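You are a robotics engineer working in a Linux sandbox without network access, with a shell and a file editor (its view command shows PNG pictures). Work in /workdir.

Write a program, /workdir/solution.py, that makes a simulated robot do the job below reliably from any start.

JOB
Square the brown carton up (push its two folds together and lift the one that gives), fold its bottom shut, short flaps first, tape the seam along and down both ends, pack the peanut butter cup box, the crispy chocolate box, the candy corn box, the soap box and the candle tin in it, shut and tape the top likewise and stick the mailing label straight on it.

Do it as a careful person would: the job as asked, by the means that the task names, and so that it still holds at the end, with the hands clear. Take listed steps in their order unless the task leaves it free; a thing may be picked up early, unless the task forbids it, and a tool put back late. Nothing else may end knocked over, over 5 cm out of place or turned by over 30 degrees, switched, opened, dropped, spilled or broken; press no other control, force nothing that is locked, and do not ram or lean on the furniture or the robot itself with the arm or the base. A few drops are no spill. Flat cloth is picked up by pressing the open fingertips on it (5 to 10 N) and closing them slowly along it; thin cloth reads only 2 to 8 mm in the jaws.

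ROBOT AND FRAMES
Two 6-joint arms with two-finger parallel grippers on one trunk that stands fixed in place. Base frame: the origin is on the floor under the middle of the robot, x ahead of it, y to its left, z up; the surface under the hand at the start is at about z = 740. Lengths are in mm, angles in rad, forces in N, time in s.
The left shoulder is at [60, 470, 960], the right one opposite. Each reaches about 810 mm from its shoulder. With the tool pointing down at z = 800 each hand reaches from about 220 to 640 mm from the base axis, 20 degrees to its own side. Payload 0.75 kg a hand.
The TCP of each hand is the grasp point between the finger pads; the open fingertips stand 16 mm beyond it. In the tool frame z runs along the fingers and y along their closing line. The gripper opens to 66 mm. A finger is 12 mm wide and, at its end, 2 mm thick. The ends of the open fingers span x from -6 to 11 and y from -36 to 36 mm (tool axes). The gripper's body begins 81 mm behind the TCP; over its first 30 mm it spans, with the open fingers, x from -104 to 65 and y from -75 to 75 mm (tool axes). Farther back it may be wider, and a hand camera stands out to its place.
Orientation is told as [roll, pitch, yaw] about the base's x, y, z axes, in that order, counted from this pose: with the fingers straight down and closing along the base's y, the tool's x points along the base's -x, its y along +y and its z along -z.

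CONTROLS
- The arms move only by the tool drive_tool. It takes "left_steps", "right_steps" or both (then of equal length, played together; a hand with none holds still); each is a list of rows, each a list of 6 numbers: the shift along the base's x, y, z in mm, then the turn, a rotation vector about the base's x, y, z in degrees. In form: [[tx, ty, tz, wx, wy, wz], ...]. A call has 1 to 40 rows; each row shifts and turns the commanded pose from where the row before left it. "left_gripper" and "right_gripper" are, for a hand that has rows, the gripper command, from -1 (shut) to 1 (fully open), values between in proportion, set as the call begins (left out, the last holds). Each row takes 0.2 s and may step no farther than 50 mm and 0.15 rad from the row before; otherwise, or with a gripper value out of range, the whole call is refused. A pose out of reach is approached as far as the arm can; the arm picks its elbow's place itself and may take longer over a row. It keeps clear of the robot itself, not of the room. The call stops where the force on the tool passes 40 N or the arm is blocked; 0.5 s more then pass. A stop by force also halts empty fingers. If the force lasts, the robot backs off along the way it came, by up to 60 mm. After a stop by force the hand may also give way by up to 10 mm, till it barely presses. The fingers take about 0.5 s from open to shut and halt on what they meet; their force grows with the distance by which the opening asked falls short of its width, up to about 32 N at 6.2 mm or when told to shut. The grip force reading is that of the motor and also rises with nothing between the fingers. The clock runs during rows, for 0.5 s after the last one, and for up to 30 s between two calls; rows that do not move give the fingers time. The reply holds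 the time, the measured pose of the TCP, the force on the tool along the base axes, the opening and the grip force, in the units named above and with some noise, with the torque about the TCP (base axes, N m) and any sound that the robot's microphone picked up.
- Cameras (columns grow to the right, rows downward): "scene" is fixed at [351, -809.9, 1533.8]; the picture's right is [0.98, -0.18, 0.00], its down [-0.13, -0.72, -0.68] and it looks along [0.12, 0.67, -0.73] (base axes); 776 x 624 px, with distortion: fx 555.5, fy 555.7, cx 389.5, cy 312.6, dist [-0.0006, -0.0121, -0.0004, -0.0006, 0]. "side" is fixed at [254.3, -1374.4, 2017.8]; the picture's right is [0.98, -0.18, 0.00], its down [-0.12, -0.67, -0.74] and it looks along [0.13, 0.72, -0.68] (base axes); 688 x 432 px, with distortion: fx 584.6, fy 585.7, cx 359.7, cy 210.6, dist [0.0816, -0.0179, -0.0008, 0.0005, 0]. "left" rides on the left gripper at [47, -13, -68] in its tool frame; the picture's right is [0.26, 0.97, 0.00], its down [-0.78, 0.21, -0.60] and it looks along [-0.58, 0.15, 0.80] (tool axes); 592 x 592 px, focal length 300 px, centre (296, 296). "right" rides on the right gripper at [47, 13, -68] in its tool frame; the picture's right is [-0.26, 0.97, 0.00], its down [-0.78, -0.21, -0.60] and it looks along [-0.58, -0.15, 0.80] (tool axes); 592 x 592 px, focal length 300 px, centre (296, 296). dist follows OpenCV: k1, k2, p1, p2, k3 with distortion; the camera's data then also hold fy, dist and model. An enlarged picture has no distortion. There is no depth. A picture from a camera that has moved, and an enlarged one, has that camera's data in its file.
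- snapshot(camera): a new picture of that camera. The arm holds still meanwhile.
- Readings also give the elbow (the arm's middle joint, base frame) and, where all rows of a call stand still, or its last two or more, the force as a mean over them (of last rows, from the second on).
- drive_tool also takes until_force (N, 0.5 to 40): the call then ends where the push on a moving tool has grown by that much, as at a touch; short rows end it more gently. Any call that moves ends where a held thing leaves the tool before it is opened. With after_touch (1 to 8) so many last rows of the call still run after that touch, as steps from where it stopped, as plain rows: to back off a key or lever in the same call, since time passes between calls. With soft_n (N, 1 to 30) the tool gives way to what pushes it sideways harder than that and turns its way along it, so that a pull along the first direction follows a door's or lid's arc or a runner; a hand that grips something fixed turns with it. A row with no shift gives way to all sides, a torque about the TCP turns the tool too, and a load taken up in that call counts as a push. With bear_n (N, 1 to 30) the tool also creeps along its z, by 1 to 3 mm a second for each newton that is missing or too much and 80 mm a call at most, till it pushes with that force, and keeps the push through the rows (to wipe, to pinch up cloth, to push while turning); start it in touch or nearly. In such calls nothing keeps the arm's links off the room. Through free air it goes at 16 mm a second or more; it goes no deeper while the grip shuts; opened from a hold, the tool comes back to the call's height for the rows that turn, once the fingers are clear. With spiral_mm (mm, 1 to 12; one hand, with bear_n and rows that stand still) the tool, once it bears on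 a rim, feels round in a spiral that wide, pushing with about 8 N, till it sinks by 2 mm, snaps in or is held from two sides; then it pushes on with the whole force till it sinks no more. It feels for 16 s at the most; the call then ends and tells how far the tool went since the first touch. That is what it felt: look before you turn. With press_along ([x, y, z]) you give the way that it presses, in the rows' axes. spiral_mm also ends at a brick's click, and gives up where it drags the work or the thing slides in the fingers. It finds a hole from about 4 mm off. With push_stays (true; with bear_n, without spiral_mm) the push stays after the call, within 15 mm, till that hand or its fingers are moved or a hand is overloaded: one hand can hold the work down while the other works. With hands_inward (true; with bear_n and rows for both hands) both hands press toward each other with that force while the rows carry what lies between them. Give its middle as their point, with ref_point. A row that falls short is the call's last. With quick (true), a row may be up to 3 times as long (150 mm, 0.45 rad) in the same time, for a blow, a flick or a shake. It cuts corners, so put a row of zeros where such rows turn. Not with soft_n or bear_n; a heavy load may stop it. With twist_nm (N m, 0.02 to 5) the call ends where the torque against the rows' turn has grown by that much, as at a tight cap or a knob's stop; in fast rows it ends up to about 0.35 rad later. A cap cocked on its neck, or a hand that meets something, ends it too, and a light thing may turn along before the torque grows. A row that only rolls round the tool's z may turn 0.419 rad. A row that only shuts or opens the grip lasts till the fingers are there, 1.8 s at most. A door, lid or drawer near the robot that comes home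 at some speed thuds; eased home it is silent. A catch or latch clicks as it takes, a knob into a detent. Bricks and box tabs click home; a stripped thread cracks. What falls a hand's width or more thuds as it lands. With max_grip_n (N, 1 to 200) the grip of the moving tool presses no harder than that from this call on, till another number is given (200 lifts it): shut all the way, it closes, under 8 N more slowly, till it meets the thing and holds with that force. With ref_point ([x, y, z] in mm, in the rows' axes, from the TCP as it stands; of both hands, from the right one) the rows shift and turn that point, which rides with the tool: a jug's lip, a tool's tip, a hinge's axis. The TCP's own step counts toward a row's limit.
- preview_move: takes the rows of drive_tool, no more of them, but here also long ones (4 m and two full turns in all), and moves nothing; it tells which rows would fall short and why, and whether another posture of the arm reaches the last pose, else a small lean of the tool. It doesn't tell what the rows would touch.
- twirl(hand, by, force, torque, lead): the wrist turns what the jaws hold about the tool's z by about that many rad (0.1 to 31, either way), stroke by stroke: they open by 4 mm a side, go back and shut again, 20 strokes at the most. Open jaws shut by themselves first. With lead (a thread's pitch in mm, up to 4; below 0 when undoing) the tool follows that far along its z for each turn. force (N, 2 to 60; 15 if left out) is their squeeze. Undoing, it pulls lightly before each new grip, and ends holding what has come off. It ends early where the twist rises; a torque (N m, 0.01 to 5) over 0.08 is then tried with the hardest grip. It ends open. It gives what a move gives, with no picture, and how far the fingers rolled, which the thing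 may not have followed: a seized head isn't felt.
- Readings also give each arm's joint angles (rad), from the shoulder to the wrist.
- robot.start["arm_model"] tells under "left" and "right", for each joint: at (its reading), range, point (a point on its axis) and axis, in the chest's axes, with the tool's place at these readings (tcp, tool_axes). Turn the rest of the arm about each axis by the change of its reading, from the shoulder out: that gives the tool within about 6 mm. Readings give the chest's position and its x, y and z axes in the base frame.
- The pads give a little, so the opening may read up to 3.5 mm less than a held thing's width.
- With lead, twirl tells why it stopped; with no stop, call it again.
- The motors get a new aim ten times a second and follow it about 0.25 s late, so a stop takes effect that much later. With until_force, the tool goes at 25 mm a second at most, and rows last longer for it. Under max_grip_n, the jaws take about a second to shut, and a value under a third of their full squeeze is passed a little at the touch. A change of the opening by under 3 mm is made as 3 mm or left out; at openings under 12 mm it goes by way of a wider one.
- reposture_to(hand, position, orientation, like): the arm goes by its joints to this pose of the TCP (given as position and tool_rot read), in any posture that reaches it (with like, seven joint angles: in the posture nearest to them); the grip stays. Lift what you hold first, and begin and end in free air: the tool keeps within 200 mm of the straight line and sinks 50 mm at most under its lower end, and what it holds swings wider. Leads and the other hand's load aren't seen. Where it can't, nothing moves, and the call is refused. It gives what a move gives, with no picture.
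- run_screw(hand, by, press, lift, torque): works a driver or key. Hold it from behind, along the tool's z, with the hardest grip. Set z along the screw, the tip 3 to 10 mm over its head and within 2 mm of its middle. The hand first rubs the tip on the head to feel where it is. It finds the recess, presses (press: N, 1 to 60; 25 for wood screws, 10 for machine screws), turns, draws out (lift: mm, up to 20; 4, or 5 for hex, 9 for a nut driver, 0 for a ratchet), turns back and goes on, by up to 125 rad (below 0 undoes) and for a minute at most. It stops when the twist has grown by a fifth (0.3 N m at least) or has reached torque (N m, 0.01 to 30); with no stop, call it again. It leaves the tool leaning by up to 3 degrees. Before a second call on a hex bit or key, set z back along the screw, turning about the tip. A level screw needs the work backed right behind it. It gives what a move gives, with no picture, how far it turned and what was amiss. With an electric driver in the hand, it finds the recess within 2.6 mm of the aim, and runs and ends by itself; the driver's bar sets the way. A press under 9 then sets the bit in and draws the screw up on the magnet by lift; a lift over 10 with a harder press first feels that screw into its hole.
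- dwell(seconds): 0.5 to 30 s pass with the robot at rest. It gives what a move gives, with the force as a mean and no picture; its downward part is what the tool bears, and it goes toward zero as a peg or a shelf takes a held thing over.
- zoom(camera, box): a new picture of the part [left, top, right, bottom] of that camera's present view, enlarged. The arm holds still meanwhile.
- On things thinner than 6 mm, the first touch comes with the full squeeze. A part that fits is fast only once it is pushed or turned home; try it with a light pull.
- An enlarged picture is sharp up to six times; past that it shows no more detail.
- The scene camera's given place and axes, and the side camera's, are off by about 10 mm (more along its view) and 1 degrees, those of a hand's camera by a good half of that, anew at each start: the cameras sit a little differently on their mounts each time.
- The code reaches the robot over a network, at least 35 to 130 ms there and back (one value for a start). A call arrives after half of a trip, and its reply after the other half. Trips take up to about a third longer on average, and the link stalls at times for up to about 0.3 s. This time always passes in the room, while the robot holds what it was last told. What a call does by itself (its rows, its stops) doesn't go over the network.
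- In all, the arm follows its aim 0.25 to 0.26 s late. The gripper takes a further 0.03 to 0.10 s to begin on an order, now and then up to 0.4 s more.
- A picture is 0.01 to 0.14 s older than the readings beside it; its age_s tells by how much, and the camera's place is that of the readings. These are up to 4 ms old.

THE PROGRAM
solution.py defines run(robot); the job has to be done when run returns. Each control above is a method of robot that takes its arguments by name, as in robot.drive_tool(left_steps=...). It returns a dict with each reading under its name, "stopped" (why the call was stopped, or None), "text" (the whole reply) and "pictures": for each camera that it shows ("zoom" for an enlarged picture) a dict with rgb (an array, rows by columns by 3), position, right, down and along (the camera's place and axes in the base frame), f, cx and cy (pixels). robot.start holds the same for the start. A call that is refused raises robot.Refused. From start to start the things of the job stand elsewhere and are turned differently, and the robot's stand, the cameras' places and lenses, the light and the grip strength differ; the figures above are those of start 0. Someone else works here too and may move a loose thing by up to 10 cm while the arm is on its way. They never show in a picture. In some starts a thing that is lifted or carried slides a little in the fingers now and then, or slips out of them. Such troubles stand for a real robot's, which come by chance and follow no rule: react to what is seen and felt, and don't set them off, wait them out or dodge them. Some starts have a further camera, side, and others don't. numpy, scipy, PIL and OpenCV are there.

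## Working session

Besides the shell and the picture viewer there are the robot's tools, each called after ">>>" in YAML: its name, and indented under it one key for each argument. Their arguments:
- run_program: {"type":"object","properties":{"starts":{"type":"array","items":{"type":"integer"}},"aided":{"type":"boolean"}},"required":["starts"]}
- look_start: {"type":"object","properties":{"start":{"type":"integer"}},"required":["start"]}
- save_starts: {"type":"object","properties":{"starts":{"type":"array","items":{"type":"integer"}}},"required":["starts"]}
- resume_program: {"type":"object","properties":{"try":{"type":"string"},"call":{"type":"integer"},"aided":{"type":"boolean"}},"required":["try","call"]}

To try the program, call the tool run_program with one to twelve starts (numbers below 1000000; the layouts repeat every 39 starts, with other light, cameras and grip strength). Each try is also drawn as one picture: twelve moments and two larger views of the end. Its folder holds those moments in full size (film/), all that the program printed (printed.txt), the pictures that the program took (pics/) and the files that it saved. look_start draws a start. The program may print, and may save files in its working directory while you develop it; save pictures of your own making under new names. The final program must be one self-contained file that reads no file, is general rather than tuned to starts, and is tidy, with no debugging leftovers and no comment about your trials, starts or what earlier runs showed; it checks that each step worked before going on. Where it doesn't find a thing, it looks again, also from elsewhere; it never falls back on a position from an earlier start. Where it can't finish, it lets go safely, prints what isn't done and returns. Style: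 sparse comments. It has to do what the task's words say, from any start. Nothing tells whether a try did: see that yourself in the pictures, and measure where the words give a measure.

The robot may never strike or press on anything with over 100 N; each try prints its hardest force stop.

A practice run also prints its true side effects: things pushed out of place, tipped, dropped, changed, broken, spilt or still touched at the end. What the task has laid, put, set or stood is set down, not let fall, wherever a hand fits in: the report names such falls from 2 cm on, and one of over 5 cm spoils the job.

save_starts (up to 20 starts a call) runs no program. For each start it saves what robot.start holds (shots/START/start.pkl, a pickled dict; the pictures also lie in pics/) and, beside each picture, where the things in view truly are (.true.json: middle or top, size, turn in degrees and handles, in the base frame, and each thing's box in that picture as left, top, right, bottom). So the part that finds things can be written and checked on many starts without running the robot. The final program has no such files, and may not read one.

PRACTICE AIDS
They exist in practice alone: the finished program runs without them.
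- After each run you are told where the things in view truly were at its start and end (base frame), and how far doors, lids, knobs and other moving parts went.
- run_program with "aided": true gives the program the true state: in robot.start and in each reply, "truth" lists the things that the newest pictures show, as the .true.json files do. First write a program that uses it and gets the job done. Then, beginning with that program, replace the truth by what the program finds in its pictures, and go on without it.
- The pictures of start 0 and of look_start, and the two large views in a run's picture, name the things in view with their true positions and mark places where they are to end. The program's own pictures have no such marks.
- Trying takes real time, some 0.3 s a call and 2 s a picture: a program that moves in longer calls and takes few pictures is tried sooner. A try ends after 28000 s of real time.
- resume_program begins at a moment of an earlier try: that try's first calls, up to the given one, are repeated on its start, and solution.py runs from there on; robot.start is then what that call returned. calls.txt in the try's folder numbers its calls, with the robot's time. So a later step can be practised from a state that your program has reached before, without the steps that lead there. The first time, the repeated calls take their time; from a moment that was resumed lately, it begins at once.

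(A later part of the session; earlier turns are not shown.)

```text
truly, parts that move: brown carton back wall turns from 90 (shut) to 0 (open) degrees: 178 at the start, 45 to 178 on the way, 92.2 at the end; brown carton back bottom flap turns from 90 (shut) to 0 (open) degrees: 0 at the start, 0 to 90.4 on the way, 90 at the end; brown carton right wall turns from 90 (shut) to 0 (open) degrees: 2 at the start, 2 to 135 on the way, 87.8 at the end; brown carton right bottom flap turns from 90 (shut) to 0 (open) degrees: -0 at the start, -0 to 154.9 on the way, 89.8 at the end; brown carton back top flap turns from 90 (shut) to 0 (open) degrees: 0 at the start, 0 to 90.3 on the way, 90.2 at the end; brown carton right top flap turns from 90 (shut) to 0 (open) degrees: -0 at the start, -0.5 to 149.3 on the way, 90.1 at the end; brown carton front bottom flap turns from 90 (shut) to 0 (open) degrees: 0 at the start, 0 to 90.5 on the way, 90 at the end; brown carton left wall turns from 90 (shut) to 0 (open) degrees: 2 at the start, 2 to 135 on the way, 87.8 at the end
Trying to pack the candle tin: stopped in row 5 (left hand): the held thing left the tool; the commanded pose is now the measured one
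Trying to pack the candle tin: stopped in row 6 (left hand): the held thing left the tool; the commanded pose is now the measured one
The label is 0.7 degrees off straight.
The job is done.

start 223: the program ran to its end; ended at 1113 s after 568 calls; force stops 0; side effects: none; picture: runs/132_start223/film.png
truly, at the start (base frame, mm): brown carton middle [382.0, 215.0, 742.0], turned -97.0 degrees; peanut butter cup box middle [345.0, 499.0, 760.0], turned 164.0 degrees; brown carton inside top [338.0, 220.0, 828.0], turned -97.0 degrees; crispy chocolate box middle [370.0, 588.0, 759.0], turned 166.0 degrees; candy corn box middle [475.0, 462.0, 761.0], turned 161.0 degrees; soap box middle [495.0, 553.0, 761.0], turned 164.0 degrees; candle tin middle [575.0, 491.0, 764.0], turned 74.0 degrees; mailing label middle [435.0, -316.0, 821.0], turned -88.0 degrees; brown carton back wall middle [362.0, 46.0, 752.0], turned to 178.0 degrees (shut 90.0, open 0.0); brown carton right wall middle [358.0, 11.0, 745.0], turned to 2.0 degrees (shut 90.0, open 0.0); brown carton back bottom flap middle [269.0, 57.0, 752.0], turned to 0.0 degrees (shut 90.0, open 0.0); brown carton right bottom flap middle [269.0, 22.0, 745.0], turned to -0.0 degrees (shut 90.0, open 0.0); brown carton back top flap middle [455.0, 35.0, 752.0], turned to 0.0 degrees (shut 90.0, open 0.0); black tape gun middle [422.0, -174.0, 775.0], turned 2.0 degrees; brown carton front bottom flap middle [289.0, 226.0, 742.0], turned to 0.0 degrees (shut 90.0, open 0.0); brown carton front top flap middle [475.0, 204.0, 742.0], turned to 0.0 degrees (shut 90.0, open 0.0)
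truly, at the end (base frame, mm): brown carton middle [365.0, 118.0, 792.0], turned -21.0 degrees; peanut butter cup box middle [298.0, 13.0, 761.0], turned 161.0 degrees; brown carton inside top [333.0, 37.0, 748.0], turned -21.0 degrees; crispy chocolate box middle [313.0, 87.0, 760.0], turned 161.0 degrees; candy corn box middle [312.0, 86.0, 788.0], turned 159.0 degrees; soap box middle [265.0, 25.0, 792.0], turned 160.0 degrees; candle tin middle [333.0, 2.0, 791.0], turned 51.0 degrees; mailing label middle [326.0, -3.0, 845.0], turned 69.0 degrees; brown carton back top flap middle [323.0, -6.0, 843.0], turned to 90.2 degrees (shut 90.0, open 0.0); brown carton front top flap middle [349.0, 77.0, 843.0], turned to 90.2 degrees (shut 90.0, open 0.0); brown carton left top flap middle [263.0, 65.0, 839.0], turned to 89.9 degrees (shut 90.0, open 0.0); brown carton back wall middle [308.0, -46.0, 792.0], turned to 92.2 degrees (shut 90.0, open 0.0); brown carton right top flap middle [409.0, 6.0, 838.0], turned to 91.9 degrees (shut 90.0, open 0.0); brown carton left wall middle [223.0, 80.0, 792.0], turned to 87.8 degrees (shut 90.0, open 0.0); black tape gun middle [426.0, -175.0, 775.0], turned 2.0 degrees; brown carton right wall middle [450.0, -9.0, 792.0], turned to 87.8 degrees (shut 90.0, open 0.0)
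truly, parts that move: brown carton back wall turns from 90 (shut) to 0 (open) degrees: 178 at the start, 45 to 178 on the way, 92.2 at the end; brown carton right wall turns from 90 (shut) to 0 (open) degrees: 2 at the start, 2 to 135 on the way, 87.8 at the end; brown carton back bottom flap turns from 90 (shut) to 0 (open) degrees: 0 at the start, 0 to 90.5 on the way, 90 at the end; brown carton right bottom flap turns from 90 (shut) to 0 (open) degrees: -0 at the start, -3.6 to 153.8 on the way, 89.7 at the end; brown carton back top flap turns from 90 (shut) to 0 (open) degrees: 0 at the start, -0.5 to 90.3 on the way, 90.2 at the end; brown carton front bottom flap turns from 90 (shut) to 0 (open) degrees: 0 at the start, 0 to 90.5 on the way, 90 at the end; brown carton front top flap turns from 90 (shut) to 0 (open) degrees: 0 at the start, 0 to 90.3 on the way, 90.2 at the end; brown carton left wall turns from 90 (shut) to 0 (open) degrees: 2 at the start, 2 to 135 on the way, 87.8 at the end
The label is 0.3 degrees off straight.
The job is done.

start 224: the program ran to its end; ended at 1196 s after 599 calls; force stops 0; side effects: none; picture: runs/132_start224/film.png
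truly, at the start (base frame, mm): brown carton middle [439.0, 75.0, 742.0], turned -90.0 degrees; peanut butter cup box middle [608.0, 418.0, 760.0], turned 15.0 degrees; brown carton inside top [394.0, 75.0, 828.0], turned -90.0 degrees; crispy chocolate box middle [632.0, 328.0, 759.0], turned 17.0 degrees; candy corn box middle [477.0, 382.0, 761.0], turned 12.0 degrees; soap box middle [507.0, 293.0, 761.0], turned 15.0 degrees; candle tin middle [407.0, 305.0, 764.0], turned -75.0 degrees; mailing label middle [464.0, -469.0, 821.0], turned -90.0 degrees; brown carton back bottom flap middle [345.0, -95.0, 752.0], turned to 0.0 degrees (shut 90.0, open 0.0); brown carton back wall middle [439.0, -95.0, 752.0], turned to 178.0 degrees (shut 90.0, open 0.0); brown carton front bottom flap middle [345.0, 75.0, 742.0], turned to 0.0 degrees (shut 90.0, open 0.0); brown carton left bottom flap middle [349.0, 110.0, 749.0], turned to 0.0 degrees (shut 90.0, open 0.0); brown carton left wall middle [439.0, 110.0, 749.0], turned to 2.0 degrees (shut 90.0, open 0.0); brown carton back top flap middle [533.0, -95.0, 752.0], turned to 0.0 degrees (shut 90.0, open 0.0); brown carton front top flap middle [533.0, 75.0, 742.0], turned to 0.0 degrees (shut 90.0, open 0.0); brown carton left top flap middle [529.0, 110.0, 749.0], turned to 0.0 degrees (shut 90.0, open 0.0)
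truly, at the end (base frame, mm): brown carton middle [437.0, 60.0, 792.0], turned -30.0 degrees; peanut butter cup box middle [355.0, -42.0, 760.0], turned -27.0 degrees; brown carton inside top [394.0, -16.0, 748.0], turned -30.0 degrees; crispy chocolate box middle [379.0, 32.0, 760.0], turned -30.0 degrees; candy corn box middle [384.0, 37.0, 788.0], turned -27.0 degrees; soap box middle [326.0, -15.0, 792.0], turned -29.0 degrees; candle tin middle [388.0, -48.0, 791.0], turned -126.0 degrees; mailing label middle [381.0, -54.0, 845.0], turned 60.0 degrees; brown carton back top flap middle [378.0, -57.0, 843.0], turned to 90.2 degrees (shut 90.0, open 0.0); brown carton left top flap middle [329.0, 23.0, 839.0], turned to 89.9 degrees (shut 90.0, open 0.0); brown carton front top flap middle [416.0, 22.0, 843.0], turned to 90.1 degrees (shut 90.0, open 0.0); brown carton back wall middle [357.0, -94.0, 792.0], turned to 92.2 degrees (shut 90.0, open 0.0); brown carton right top flap middle [465.0, -57.0, 837.0], turned to 92.8 degrees (shut 90.0, open 0.0); brown carton left wall middle [291.0, 43.0, 792.0], turned to 87.8 degrees (shut 90.0, open 0.0); brown carton right wall middle [503.0, -77.0, 792.0], turned to 87.8 degrees (shut 90.0, open 0.0); brown carton left bottom flap middle [329.0, 23.0, 745.0], turned to 89.7 degrees (shut 90.0, open 0.0)
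truly, parts that move: brown carton back bottom flap turns from 90 (shut) to 0 (open) degrees: 0 at the start, 0 to 90.5 on the way, 90 at the end; brown carton back wall turns from 90 (shut) to 0 (open) degrees: 178 at the start, 45 to 178 on the way, 92.2 at the end; brown carton front bottom flap turns from 90 (shut) to 0 (open) degrees: 0 at the start, 0 to 90.5 on the way, 90 at the end; brown carton left bottom flap turns from 90 (shut) to 0 (open) degrees: 0 at the start, -0.5 to 156.4 on the way, 89.7 at the end; brown carton left wall turns from 90 (shut) to 0 (open) degrees: 2 at the start, 2 to 135 on the way, 87.8 at the end; brown carton back top flap turns from 90 (shut) to 0 (open) degrees: 0 at the start, -1.1 to 90.3 on the way, 90.2 at the end; brown carton front top flap turns from 90 (shut) to 0 (open) degrees: 0 at the start, 0 to 90.3 on the way, 90.1 at the end; brown carton left top flap turns from 90 (shut) to 0 (open) degrees: 0 at the start, -0.1 to 103.6 on the way, 89.9 at the end
Trying to pack the crispy chocolate box: stopped in row 5 (left hand): the held thing left the tool; the commanded pose is now the measured one
The label is 0.7 degrees off straight.
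The job is done.

start 225: the program ran to its end; ended at 1091 s after 553 calls; force stops 0; side effects: none; picture: runs/132_start225/film.png
truly, at the start (base frame, mm): brown carton middle [439.0, 75.0, 742.0], turned -90.0 degrees; peanut butter cup box middle [393.0, 330.0, 760.0], turned -157.0 degrees; brown carton inside top [394.0, 75.0, 828.0], turned -90.0 degrees; crispy chocolate box middle [357.0, 415.0, 759.0], turned -155.0 degrees; candy corn box middle [517.0, 382.0, 761.0], turned -160.0 degrees; soap box middle [476.0, 466.0, 761.0], turned -157.0 degrees; candle tin middle [577.0, 467.0, 764.0], turned 113.0 degrees; mailing label middle [464.0, -469.0, 821.0], turned -90.0 degrees; brown carton back bottom flap middle [345.0, -95.0, 752.0], turned to 0.0 degrees (shut 90.0, open 0.0); brown carton front bottom flap middle [345.0, 75.0, 742.0], turned to 0.0 degrees (shut 90.0, open 0.0); brown carton back wall middle [439.0, -95.0, 752.0], turned to 178.0 degrees (shut 90.0, open 0.0); brown carton left bottom flap middle [349.0, 110.0, 749.0], turned to 0.0 degrees (shut 90.0, open 0.0); brown carton left wall middle [439.0, 110.0, 749.0], turned to 2.0 degrees (shut 90.0, open 0.0); brown carton back top flap middle [533.0, -95.0, 752.0], turned to 0.0 degrees (shut 90.0, open 0.0); brown carton front top flap middle [533.0, 75.0, 742.0], turned to 0.0 degrees (shut 90.0, open 0.0); brown carton left top flap middle [529.0, 110.0, 749.0], turned to 0.0 degrees (shut 90.0, open 0.0)
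truly, at the end (base frame, mm): brown carton middle [437.0, 53.0, 792.0], turned -32.0 degrees; peanut butter cup box middle [353.0, -38.0, 761.0], turned 150.0 degrees; brown carton inside top [391.0, -21.0, 748.0], turned -32.0 degrees; crispy chocolate box middle [381.0, 31.0, 760.0], turned 149.0 degrees; candy corn box middle [378.0, 32.0, 788.0], turned 149.0 degrees; soap box middle [325.0, -16.0, 791.0], turned 148.0 degrees; candle tin middle [384.0, -55.0, 791.0], turned 81.0 degrees; mailing label middle [373.0, -59.0, 845.0], turned 58.0 degrees; brown carton back top flap middle [374.0, -61.0, 843.0], turned to 90.2 degrees (shut 90.0, open 0.0); brown carton left top flap middle [328.0, 20.0, 839.0], turned to 89.9 degrees (shut 90.0, open 0.0); brown carton front top flap middle [414.0, 16.0, 843.0], turned to 90.2 degrees (shut 90.0, open 0.0); brown carton back wall middle [351.0, -98.0, 792.0], turned to 92.2 degrees (shut 90.0, open 0.0); brown carton right top flap middle [460.0, -66.0, 836.0], turned to 94.3 degrees (shut 90.0, open 0.0); brown carton left wall middle [291.0, 42.0, 792.0], turned to 87.8 degrees (shut 90.0, open 0.0); brown carton right wall middle [497.0, -87.0, 792.0], turned to 87.8 degrees (shut 90.0, open 0.0); brown carton left bottom flap middle [328.0, 20.0, 745.0], turned to 89.7 degrees (shut 90.0, open 0.0)
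truly, parts that move: brown carton back bottom flap turns from 90 (shut) to 0 (open) degrees: 0 at the start, -0.1 to 90.6 on the way, 90 at the end; brown carton front bottom flap turns from 90 (shut) to 0 (open) degrees: 0 at the start, 0 to 90.5 on the way, 90 at the end; brown carton back wall turns from 90 (shut) to 0 (open) degrees: 178 at the start, 45 to 178 on the way, 92.2 at the end; brown carton left bottom flap turns from 90 (shut) to 0 (open) degrees: 0 at the start, -0.5 to 155.9 on the way, 89.7 at the end; brown carton left wall turns from 90 (shut) to 0 (open) degrees: 2 at the start, 2 to 135 on the way, 87.8 at the end; brown carton back top flap turns from 90 (shut) to 0 (open) degrees: 0 at the start, -0.4 to 90.3 on the way, 90.2 at the end; brown carton front top flap turns from 90 (shut) to 0 (open) degrees: 0 at the start, 0 to 90.3 on the way, 90.2 at the end; brown carton left top flap turns from 90 (shut) to 0 (open) degrees: 0 at the start, -0.6 to 101.4 on the way, 89.9 at the end
Trying to pack the peanut butter cup box: stopped in row 5 (left hand): the held thing left the tool; the commanded pose is now the measured one
The label is 0.3 degrees off straight.
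The job is done.

start 226: the program ran to its end; ended at 1076 s after 559 calls; force stops 0; side effects: none; picture: runs/132_start226/film.png
truly, at the start (base frame, mm): brown carton middle [441.0, 113.0, 742.0], turned -96.0 degrees; peanut butter cup box middle [463.0, 361.0, 760.0], turned 174.0 degrees; brown carton inside top [397.0, 118.0, 828.0], turned -96.0 degrees; crispy chocolate box middle [474.0, 454.0, 759.0], turned 176.0 degrees; candy corn box middle [598.0, 346.0, 761.0], turned 171.0 degrees; soap box middle [603.0, 439.0, 761.0], turned 174.0 degrees; candle tin middle [691.0, 391.0, 764.0], turned 84.0 degrees; mailing label middle [458.0, -446.0, 821.0], turned -88.0 degrees; brown carton back bottom flap middle [331.0, -46.0, 752.0], turned to 0.0 degrees (shut 90.0, open 0.0); brown carton back wall middle [425.0, -56.0, 752.0], turned to 178.0 degrees (shut 90.0, open 0.0); brown carton front bottom flap middle [348.0, 123.0, 742.0], turned to 0.0 degrees (shut 90.0, open 0.0); brown carton left bottom flap middle [355.0, 157.0, 749.0], turned to 0.0 degrees (shut 90.0, open 0.0); brown carton left wall middle [445.0, 148.0, 749.0], turned to 2.0 degrees (shut 90.0, open 0.0); brown carton back top flap middle [518.0, -65.0, 752.0], turned to 0.0 degrees (shut 90.0, open 0.0); brown carton front top flap middle [535.0, 104.0, 742.0], turned to 0.0 degrees (shut 90.0, open 0.0); brown carton left top flap middle [534.0, 140.0, 749.0], turned to 0.0 degrees (shut 90.0, open 0.0)
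truly, at the end (base frame, mm): brown carton middle [438.0, 56.0, 792.0], turned -32.0 degrees; peanut butter cup box middle [354.0, -36.0, 760.0], turned 150.0 degrees; brown carton inside top [392.0, -18.0, 748.0], turned -32.0 degrees; crispy chocolate box middle [380.0, 34.0, 760.0], turned 148.0 degrees; candy corn box middle [378.0, 34.0, 788.0], turned 148.0 degrees; soap box middle [324.0, -17.0, 792.0], turned 149.0 degrees; candle tin middle [382.0, -51.0, 791.0], turned 34.0 degrees; mailing label middle [376.0, -56.0, 845.0], turned 58.0 degrees; brown carton back top flap middle [375.0, -58.0, 843.0], turned to 90.2 degrees (shut 90.0, open 0.0); brown carton left top flap middle [329.0, 23.0, 839.0], turned to 89.9 degrees (shut 90.0, open 0.0); brown carton front top flap middle [415.0, 19.0, 843.0], turned to 90.2 degrees (shut 90.0, open 0.0); brown carton back wall middle [352.0, -95.0, 792.0], turned to 92.2 degrees (shut 90.0, open 0.0); brown carton right top flap middle [461.0, -62.0, 837.0], turned to 92.6 degrees (shut 90.0, open 0.0); brown carton left wall middle [291.0, 45.0, 792.0], turned to 87.8 degrees (shut 90.0, open 0.0); brown carton right wall middle [499.0, -84.0, 792.0], turned to 87.8 degrees (shut 90.0, open 0.0); black tape gun middle [453.0, -305.0, 775.0], turned 1.0 degrees
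truly, parts that move: brown carton back bottom flap turns from 90 (shut) to 0 (open) degrees: 0 at the start, 0 to 90.5 on the way, 90 at the end; brown carton back wall turns from 90 (shut) to 0 (open) degrees: 178 at the start, 45 to 178 on the way, 92.2 at the end; brown carton front bottom flap turns from 90 (shut) to 0 (open) degrees: 0 at the start, 0 to 90.5 on the way, 90 at the end; brown carton left bottom flap turns from 90 (shut) to 0 (open) degrees: 0 at the start, -0.3 to 155.5 on the way, 89.7 at the end; brown carton left wall turns from 90 (shut) to 0 (open) degrees: 2 at the start, 2 to 135 on the way, 87.8 at the end; brown carton back top flap turns from 90 (shut) to 0 (open) degrees: 0 at the start, -1 to 90.3 on the way, 90.2 at the end; brown carton front top flap turns from 90 (shut) to 0 (open) degrees: 0 at the start, 0 to 90.3 on the way, 90.2 at the end; brown carton left top flap turns from 90 (shut) to 0 (open) degrees: 0 at the start, -0.1 to 103.2 on the way, 89.9 at the end
The label is 0.3 degrees off straight.
The job is done.

start 227: the program ran to its end; ended at 1083 s after 564 calls; force stops 0; side effects: none; picture: runs/132_start227/film.png
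truly, at the start (base frame, mm): brown carton middle [451.0, 26.0, 742.0], turned -101.0 degrees; peanut butter cup box middle [361.0, 431.0, 760.0], turned 132.0 degrees; brown carton inside top [407.0, 35.0, 828.0], turned -101.0 degrees; crispy chocolate box middle [429.0, 493.0, 759.0], turned 134.0 degrees; candy corn box middle [452.0, 331.0, 761.0], turned 129.0 degrees; soap box middle [517.0, 398.0, 761.0], turned 132.0 degrees; candle tin middle [552.0, 303.0, 764.0], turned 42.0 degrees; mailing label middle [424.0, -491.0, 821.0], turned -92.0 degrees; brown carton back bottom flap middle [326.0, -122.0, 752.0], turned to 0.0 degrees (shut 90.0, open 0.0); brown carton back wall middle [418.0, -140.0, 752.0], turned to 178.0 degrees (shut 90.0, open 0.0); brown carton right bottom flap middle [323.0, -157.0, 745.0], turned to -0.0 degrees (shut 90.0, open 0.0); brown carton front bottom flap middle [359.0, 45.0, 742.0], turned to 0.0 degrees (shut 90.0, open 0.0); brown carton left bottom flap middle [370.0, 78.0, 749.0], turned to 0.0 degrees (shut 90.0, open 0.0); treat board middle [458.0, 391.0, 743.0], turned 42.0 degrees; brown carton left wall middle [458.0, 61.0, 749.0], turned to 2.0 degrees (shut 90.0, open 0.0); brown carton back top flap middle [510.0, -159.0, 752.0], turned to 0.0 degrees (shut 90.0, open 0.0)
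truly, at the end (base frame, mm): brown carton middle [423.0, 66.0, 792.0], turned -30.0 degrees; peanut butter cup box middle [339.0, -25.0, 761.0], turned 152.0 degrees; brown carton inside top [380.0, -9.0, 748.0], turned -30.0 degrees; crispy chocolate box middle [369.0, 42.0, 760.0], turned 150.0 degrees; candy corn box middle [364.0, 45.0, 788.0], turned 151.0 degrees; soap box middle [313.0, -7.0, 792.0], turned 151.0 degrees; candle tin middle [371.0, -42.0, 791.0], turned 32.0 degrees; mailing label middle [365.0, -49.0, 845.0], turned 60.0 degrees; brown carton left top flap middle [315.0, 30.0, 839.0], turned to 89.9 degrees (shut 90.0, open 0.0); brown carton back top flap middle [363.0, -50.0, 843.0], turned to 90.2 degrees (shut 90.0, open 0.0); brown carton front top flap middle [401.0, 29.0, 843.0], turned to 90.2 degrees (shut 90.0, open 0.0); brown carton back wall middle [341.0, -87.0, 792.0], turned to 92.2 degrees (shut 90.0, open 0.0); brown carton right top flap middle [450.0, -52.0, 836.0], turned to 93.7 degrees (shut 90.0, open 0.0); brown carton left wall middle [277.0, 50.0, 792.0], turned to 87.8 degrees (shut 90.0, open 0.0); brown carton right wall middle [488.0, -72.0, 792.0], turned to 87.8 degrees (shut 90.0, open 0.0); brown carton left bottom flap middle [315.0, 30.0, 745.0], turned to 89.7 degrees (shut 90.0, open 0.0)
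truly, parts that move: brown carton back bottom flap turns from 90 (shut) to 0 (open) degrees: 0 at the start, 0 to 90.5 on the way, 90 at the end; brown carton back wall turns from 90 (shut) to 0 (open) degrees: 178 at the start, 45 to 178 on the way, 92.2 at the end; brown carton right bottom flap turns from 90 (shut) to 0 (open) degrees: -0 at the start, -0.4 to 156.3 on the way, 90.5 at the end; brown carton front bottom flap turns from 90 (shut) to 0 (open) degrees: 0 at the start, 0 to 90.5 on the way, 90 at the end; brown carton left bottom flap turns from 90 (shut) to 0 (open) degrees: 0 at the start, -0.9 to 156.2 on the way, 89.7 at the end; brown carton left wall turns from 90 (shut) to 0 (open) degrees: 2 at the start, 2 to 135 on the way, 87.8 at the end; brown carton back top flap turns from 90 (shut) to 0 (open) degrees: 0 at the start, -0.6 to 90.3 on the way, 90.2 at the end; brown carton right wall turns from 90 (shut) to 0 (open) degrees: 2 at the start, 2 to 92.4 on the way, 87.8 at the end
The label is 0.3 degrees off straight.
The job is done.

start 228: the program ran to its end; ended at 1078 s after 559 calls; force stops 0; side effects: none; picture: runs/132_start228/film.png
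truly, at the start (base frame, mm): brown carton middle [432.0, 67.0, 742.0], turned -112.0 degrees; peanut butter cup box middle [551.0, 516.0, 760.0], turned 16.0 degrees; brown carton inside top [390.0, 84.0, 828.0], turned -112.0 degrees; crispy chocolate box middle [577.0, 427.0, 759.0], turned 18.0 degrees; candy corn box middle [421.0, 479.0, 761.0], turned 13.0 degrees; soap box middle [451.0, 391.0, 761.0], turned 16.0 degrees; candle tin middle [352.0, 402.0, 764.0], turned -74.0 degrees; mailing label middle [400.0, -462.0, 821.0], turned -101.0 degrees; brown carton front bottom flap middle [345.0, 103.0, 742.0], turned to 0.0 degrees (shut 90.0, open 0.0); brown carton back bottom flap middle [280.0, -55.0, 752.0], turned to 0.0 degrees (shut 90.0, open 0.0); brown carton left bottom flap middle [362.0, 134.0, 749.0], turned to 0.0 degrees (shut 90.0, open 0.0); brown carton back wall middle [367.0, -90.0, 752.0], turned to 178.0 degrees (shut 90.0, open 0.0); brown carton left wall middle [445.0, 99.0, 749.0], turned to 2.0 degrees (shut 90.0, open 0.0); brown carton right bottom flap middle [270.0, -89.0, 745.0], turned to -0.0 degrees (shut 90.0, open 0.0); brown carton front top flap middle [518.0, 31.0, 742.0], turned to 0.0 degrees (shut 90.0, open 0.0); brown carton back top flap middle [454.0, -126.0, 752.0], turned to 0.0 degrees (shut 90.0, open 0.0)
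truly, at the end (base frame, mm): brown carton middle [419.0, 60.0, 792.0], turned -30.0 degrees; peanut butter cup box middle [337.0, -34.0, 761.0], turned -27.0 degrees; crispy chocolate box middle [361.0, 37.0, 760.0], turned -30.0 degrees; candy corn box middle [361.0, 38.0, 788.0], turned -29.0 degrees; soap box middle [309.0, -12.0, 792.0], turned -30.0 degrees; candle tin middle [365.0, -45.0, 791.0], turned -92.0 degrees; mailing label middle [363.0, -52.0, 845.0], turned 60.0 degrees; brown carton back top flap middle [360.0, -56.0, 843.0], turned to 90.2 degrees (shut 90.0, open 0.0); brown carton left top flap middle [311.0, 24.0, 839.0], turned to 89.9 degrees (shut 90.0, open 0.0); brown carton front top flap middle [397.0, 23.0, 843.0], turned to 90.2 degrees (shut 90.0, open 0.0); brown carton back wall middle [338.0, -94.0, 792.0], turned to 92.2 degrees (shut 90.0, open 0.0); brown carton right top flap middle [446.0, -57.0, 837.0], turned to 93.0 degrees (shut 90.0, open 0.0); brown carton left wall middle [273.0, 44.0, 792.0], turned to 87.8 degrees (shut 90.0, open 0.0); brown carton right wall middle [484.0, -77.0, 792.0], turned to 87.8 degrees (shut 90.0, open 0.0); brown carton left bottom flap middle [311.0, 24.0, 745.0], turned to 89.7 degrees (shut 90.0, open 0.0); black tape gun middle [423.0, -323.0, 775.0], turned -11.0 degrees
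truly, parts that move: brown carton front bottom flap turns from 90 (shut) to 0 (open) degrees: 0 at the start, 0 to 90.4 on the way, 90 at the end; brown carton back bottom flap turns from 90 (shut) to 0 (open) degrees: 0 at the start, 0 to 90.4 on the way, 90 at the end; brown carton left bottom flap turns from 90 (shut) to 0 (open) degrees: 0 at the start, -0.2 to 154.6 on the way, 89.7 at the end; brown carton back wall turns from 90 (shut) to 0 (open) degrees: 178 at the start, 45 to 178 on the way, 92.2 at the end; brown carton left wall turns from 90 (shut) to 0 (open) degrees: 2 at the start, 2 to 135 on the way, 87.8 at the end; brown carton right bottom flap turns from 90 (shut) to 0 (open) degrees: -0 at the start, -0.6 to 154.4 on the way, 89.7 at the end; brown carton front top flap turns from 90 (shut) to 0 (open) degrees: 0 at the start, 0 to 90.3 on the way, 90.2 at the end; brown carton back top flap turns from 90 (shut) to 0 (open) degrees: 0 at the start, -1 to 90.3 on the way, 90.2 at the end
The label is 0.3 degrees off straight.
The job is done.

start 229: the program ran to its end; ended at 1113 s after 561 calls; force stops 0; side effects: none; picture: runs/132_start229/film.png
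truly, at the start (base frame, mm): brown carton middle [364.0, 151.0, 742.0], turned -66.0 degrees; peanut butter cup box middle [626.0, 501.0, 760.0], turned -10.0 degrees; brown carton inside top [323.0, 133.0, 829.0], turned -66.0 degrees; crispy chocolate box middle [611.0, 409.0, 759.0], turned -8.0 degrees; candy corn box middle [493.0, 523.0, 761.0], turned -13.0 degrees; soap box middle [482.0, 431.0, 761.0], turned -10.0 degrees; candle tin middle [397.0, 484.0, 764.0], turned -100.0 degrees; mailing label middle [448.0, -359.0, 821.0], turned -80.0 degrees; brown carton back bottom flap middle [348.0, -43.0, 752.0], turned to 0.0 degrees (shut 90.0, open 0.0); brown carton back wall middle [433.0, -4.0, 752.0], turned to 178.0 degrees (shut 90.0, open 0.0); brown carton right bottom flap middle [366.0, -73.0, 745.0], turned to 0.2 degrees (shut 90.0, open 0.0); brown carton right wall middle [448.0, -36.0, 745.0], turned to 2.0 degrees (shut 90.0, open 0.0); brown carton front bottom flap middle [278.0, 112.0, 742.0], turned to -0.0 degrees (shut 90.0, open 0.0); brown carton back top flap middle [519.0, 34.0, 752.0], turned to 0.0 degrees (shut 90.0, open 0.0); brown carton left bottom flap middle [267.0, 146.0, 749.0], turned to 0.0 degrees (shut 90.0, open 0.0); brown carton left wall middle [349.0, 183.0, 749.0], turned to 2.0 degrees (shut 90.0, open 0.0)
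truly, at the end (base frame, mm): brown carton middle [405.0, 84.0, 792.0], turned -27.0 degrees; peanut butter cup box middle [326.0, -15.0, 761.0], turned -25.0 degrees; brown carton inside top [366.0, 6.0, 748.0], turned -27.0 degrees; crispy chocolate box middle [353.0, 54.0, 760.0], turned -27.0 degrees; candy corn box middle [347.0, 58.0, 788.0], turned -25.0 degrees; soap box middle [298.0, 0.0, 792.0], turned -25.0 degrees; candle tin middle [360.0, -27.0, 791.0], turned -127.0 degrees; mailing label middle [352.0, -30.0, 845.0], turned 64.0 degrees; brown carton back top flap middle [352.0, -35.0, 843.0], turned to 90.2 degrees (shut 90.0, open 0.0); brown carton left top flap middle [300.0, 42.0, 839.0], turned to 89.9 degrees (shut 90.0, open 0.0); brown carton front top flap middle [386.0, 45.0, 843.0], turned to 90.2 degrees (shut 90.0, open 0.0); brown carton back wall middle [333.0, -74.0, 792.0], turned to 92.2 degrees (shut 90.0, open 0.0); brown carton right top flap middle [439.0, -32.0, 837.0], turned to 93.1 degrees (shut 90.0, open 0.0); brown carton left wall middle [260.0, 60.0, 792.0], turned to 87.8 degrees (shut 90.0, open 0.0); black tape gun middle [421.0, -222.0, 775.0], turned 10.0 degrees; brown carton right wall middle [478.0, -50.0, 792.0], turned to 87.8 degrees (shut 90.0, open 0.0)
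truly, parts that move: brown carton back bottom flap turns from 90 (shut) to 0 (open) degrees: 0 at the start, -0.8 to 90.4 on the way, 90 at the end; brown carton back wall turns from 90 (shut) to 0 (open) degrees: 178 at the start, 45 to 178 on the way, 92.2 at the end; brown carton right bottom flap turns from 90 (shut) to 0 (open) degrees: 0.2 at the start, 0.2 to 151.8 on the way, 89.7 at the end; brown carton right wall turns from 90 (shut) to 0 (open) degrees: 2 at the start, 2 to 135 on the way, 87.8 at the end; brown carton front bottom flap turns from 90 (shut) to 0 (open) degrees: -0 at the start, -0 to 90.4 on the way, 90 at the end; brown carton back top flap turns from 90 (shut) to 0 (open) degrees: 0 at the start, 0 to 90.3 on the way, 90.2 at the end; brown carton left bottom flap turns from 90 (shut) to 0 (open) degrees: 0 at the start, -1.3 to 152.4 on the way, 89.7 at the end; brown carton left wall turns from 90 (shut) to 0 (open) degrees: 2 at the start, 2 to 135 on the way, 87.8 at the end
The label is 0.7 degrees off straight.
The job is done.

start 230: the program ran to its end; ended at 1090 s after 563 calls; force stops 0; side effects: none; picture: runs/132_start230/film.png
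truly, at the start (base frame, mm): brown carton middle [489.0, 175.0, 742.0], turned -90.0 degrees; peanut butter cup box middle [438.0, 590.0, 760.0], turned 102.0 degrees; brown carton inside top [444.0, 175.0, 828.0], turned -90.0 degrees; crispy chocolate box middle [529.0, 609.0, 759.0], turned 104.0 degrees; candy corn box middle [465.0, 458.0, 761.0], turned 99.0 degrees; soap box middle [555.0, 481.0, 761.0], turned 102.0 degrees; candle tin middle [536.0, 383.0, 764.0], turned 12.0 degrees; mailing label middle [514.0, -369.0, 821.0], turned -90.0 degrees; brown carton back bottom flap middle [395.0, 5.0, 752.0], turned to 0.0 degrees (shut 90.0, open 0.0); brown carton back wall middle [489.0, 5.0, 752.0], turned to 178.0 degrees (shut 90.0, open 0.0); brown carton front bottom flap middle [395.0, 175.0, 742.0], turned to 0.0 degrees (shut 90.0, open 0.0); brown carton left bottom flap middle [399.0, 210.0, 749.0], turned to 0.0 degrees (shut 90.0, open 0.0); brown carton back top flap middle [583.0, 5.0, 752.0], turned to 0.0 degrees (shut 90.0, open 0.0); brown carton left wall middle [489.0, 210.0, 749.0], turned to 2.0 degrees (shut 90.0, open 0.0); treat board middle [501.0, 506.0, 743.0], turned 12.0 degrees; black tape gun middle [508.0, -226.0, 775.0], turned 0.0 degrees
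truly, at the end (base frame, mm): brown carton middle [425.0, 66.0, 792.0], turned -30.0 degrees; peanut butter cup box middle [333.0, -33.0, 761.0], turned 152.0 degrees; brown carton inside top [382.0, -10.0, 748.0], turned -30.0 degrees; crispy chocolate box middle [364.0, 39.0, 760.0], turned 151.0 degrees; candy corn box middle [365.0, 41.0, 788.0], turned 151.0 degrees; soap box middle [307.0, -7.0, 790.0], turned 151.0 degrees; candle tin middle [367.0, -42.0, 793.0], turned -7.0 degrees; mailing label middle [369.0, -47.0, 845.0], turned 60.0 degrees; brown carton back top flap middle [366.0, -51.0, 843.0], turned to 90.2 degrees (shut 90.0, open 0.0); brown carton left top flap middle [317.0, 29.0, 839.0], turned to 89.9 degrees (shut 90.0, open 0.0); brown carton front top flap middle [403.0, 28.0, 843.0], turned to 90.2 degrees (shut 90.0, open 0.0); brown carton back wall middle [344.0, -88.0, 792.0], turned to 92.2 degrees (shut 90.0, open 0.0); brown carton right top flap middle [452.0, -51.0, 839.0], turned to 90.0 degrees (shut 90.0, open 0.0); brown carton left wall middle [279.0, 49.0, 792.0], turned to 87.8 degrees (shut 90.0, open 0.0); brown carton right wall middle [490.0, -71.0, 792.0], turned to 87.8 degrees (shut 90.0, open 0.0); brown carton left bottom flap middle [317.0, 29.0, 745.0], turned to 89.7 degrees (shut 90.0, open 0.0)
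truly, parts that move: brown carton back bottom flap turns from 90 (shut) to 0 (open) degrees: 0 at the start, 0 to 90.5 on the way, 90 at the end; brown carton back wall turns from 90 (shut) to 0 (open) degrees: 178 at the start, 45 to 178 on the way, 92.2 at the end; brown carton front bottom flap turns from 90 (shut) to 0 (open) degrees: 0 at the start, 0 to 90.4 on the way, 90 at the end; brown carton left bottom flap turns from 90 (shut) to 0 (open) degrees: 0 at the start, -0.3 to 153.3 on the way, 89.7 at the end; brown carton back top flap turns from 90 (shut) to 0 (open) degrees: 0 at the start, -1.8 to 90.3 on the way, 90.2 at the end; brown carton left wall turns from 90 (shut) to 0 (open) degrees: 2 at the start, 2 to 135 on the way, 87.8 at the end; brown carton left top flap turns from 90 (shut) to 0 (open) degrees: 0 at the start, -0.5 to 102.7 on the way, 89.9 at the end; brown carton front top flap turns from 90 (shut) to 0 (open) degrees: 0 at the start, -1 to 90.3 on the way, 90.2 at the end
The label is 0.0 degrees off straight.
The job is done.

start 231: the program ran to its end; ended at 1093 s after 559 calls; force stops 0; side effects: none; picture: runs/132_start231/film.png
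truly, at the start (base frame, mm): brown carton middle [389.0, 225.0, 742.0], turned -90.0 degrees; peanut butter cup box middle [385.0, 532.0, 760.0], turned 166.0 degrees; brown carton inside top [344.0, 225.0, 828.0], turned -90.0 degrees; crispy chocolate box middle [407.0, 622.0, 759.0], turned 168.0 degrees; candy corn box middle [516.0, 500.0, 761.0], turned 163.0 degrees; soap box middle [534.0, 591.0, 761.0], turned 166.0 degrees; candle tin middle [615.0, 532.0, 764.0], turned 76.0 degrees; mailing label middle [414.0, -319.0, 821.0], turned -90.0 degrees; brown carton back bottom flap middle [295.0, 55.0, 752.0], turned to 0.0 degrees (shut 90.0, open 0.0); brown carton right bottom flap middle [299.0, 20.0, 745.0], turned to -0.0 degrees (shut 90.0, open 0.0); brown carton back wall middle [389.0, 55.0, 752.0], turned to 178.0 degrees (shut 90.0, open 0.0); brown carton front bottom flap middle [295.0, 225.0, 742.0], turned to 0.0 degrees (shut 90.0, open 0.0); brown carton back top flap middle [483.0, 55.0, 752.0], turned to 0.0 degrees (shut 90.0, open 0.0); brown carton left bottom flap middle [299.0, 260.0, 749.0], turned to 0.0 degrees (shut 90.0, open 0.0); brown carton left wall middle [389.0, 260.0, 749.0], turned to 2.0 degrees (shut 90.0, open 0.0); black tape gun middle [407.0, -177.0, 775.0], turned 0.0 degrees
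truly, at the end (base frame, mm): brown carton middle [356.0, 116.0, 792.0], turned -22.0 degrees; peanut butter cup box middle [283.0, 12.0, 761.0], turned 162.0 degrees; brown carton inside top [324.0, 35.0, 748.0], turned -22.0 degrees; crispy chocolate box middle [310.0, 81.0, 760.0], turned 158.0 degrees; candy corn box middle [313.0, 86.0, 788.0], turned 160.0 degrees; soap box middle [247.0, 32.0, 790.0], turned 158.0 degrees; candle tin middle [315.0, 4.0, 793.0], turned 49.0 degrees; mailing label middle [314.0, -5.0, 845.0], turned 68.0 degrees; brown carton back top flap middle [313.0, -8.0, 843.0], turned to 90.2 degrees (shut 90.0, open 0.0); brown carton front top flap middle [340.0, 76.0, 843.0], turned to 90.1 degrees (shut 90.0, open 0.0); brown carton left top flap middle [254.0, 65.0, 839.0], turned to 89.9 degrees (shut 90.0, open 0.0); brown carton back wall middle [297.0, -48.0, 792.0], turned to 92.2 degrees (shut 90.0, open 0.0); brown carton right top flap middle [399.0, 3.0, 836.0], turned to 94.5 degrees (shut 90.0, open 0.0); brown carton left wall middle [213.0, 79.0, 792.0], turned to 87.8 degrees (shut 90.0, open 0.0); black tape gun middle [410.0, -180.0, 775.0], turned 0.0 degrees; brown carton right wall middle [440.0, -11.0, 792.0], turned to 87.8 degrees (shut 90.0, open 0.0)
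truly, parts that move: brown carton back bottom flap turns from 90 (shut) to 0 (open) degrees: 0 at the start, 0 to 90.6 on the way, 90 at the end; brown carton right bottom flap turns from 90 (shut) to 0 (open) degrees: -0 at the start, -3.4 to 157.1 on the way, 91.3 at the end; brown carton back wall turns from 90 (shut) to 0 (open) degrees: 178 at the start, 45 to 178 on the way, 92.2 at the end; brown carton front bottom flap turns from 90 (shut) to 0 (open) degrees: 0 at the start, 0 to 90.6 on the way, 90 at the end; brown carton back top flap turns from 90 (shut) to 0 (open) degrees: 0 at the start, -2 to 90.3 on the way, 90.2 at the end; brown carton left bottom flap turns from 90 (shut) to 0 (open) degrees: 0 at the start, -3.8 to 155.1 on the way, 89.7 at the end; brown carton left wall turns from 90 (shut) to 0 (open) degrees: 2 at the start, 2 to 135 on the way, 87.8 at the end; brown carton left top flap turns from 90 (shut) to 0 (open) degrees: 0 at the start, -0.7 to 101.7 on the way, 89.9 at the end
The label is 0.7 degrees off straight.
The job is done.
```

```bash
cd /workdir && python3 dev/ends.py 132 $(seq 220 231) | tr '\n' ';'
```

```text
220 2;221 2;222 2;223 2;224 2;225 2;226 2;227 2;228 2;229 2;230 2;231 2;
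```

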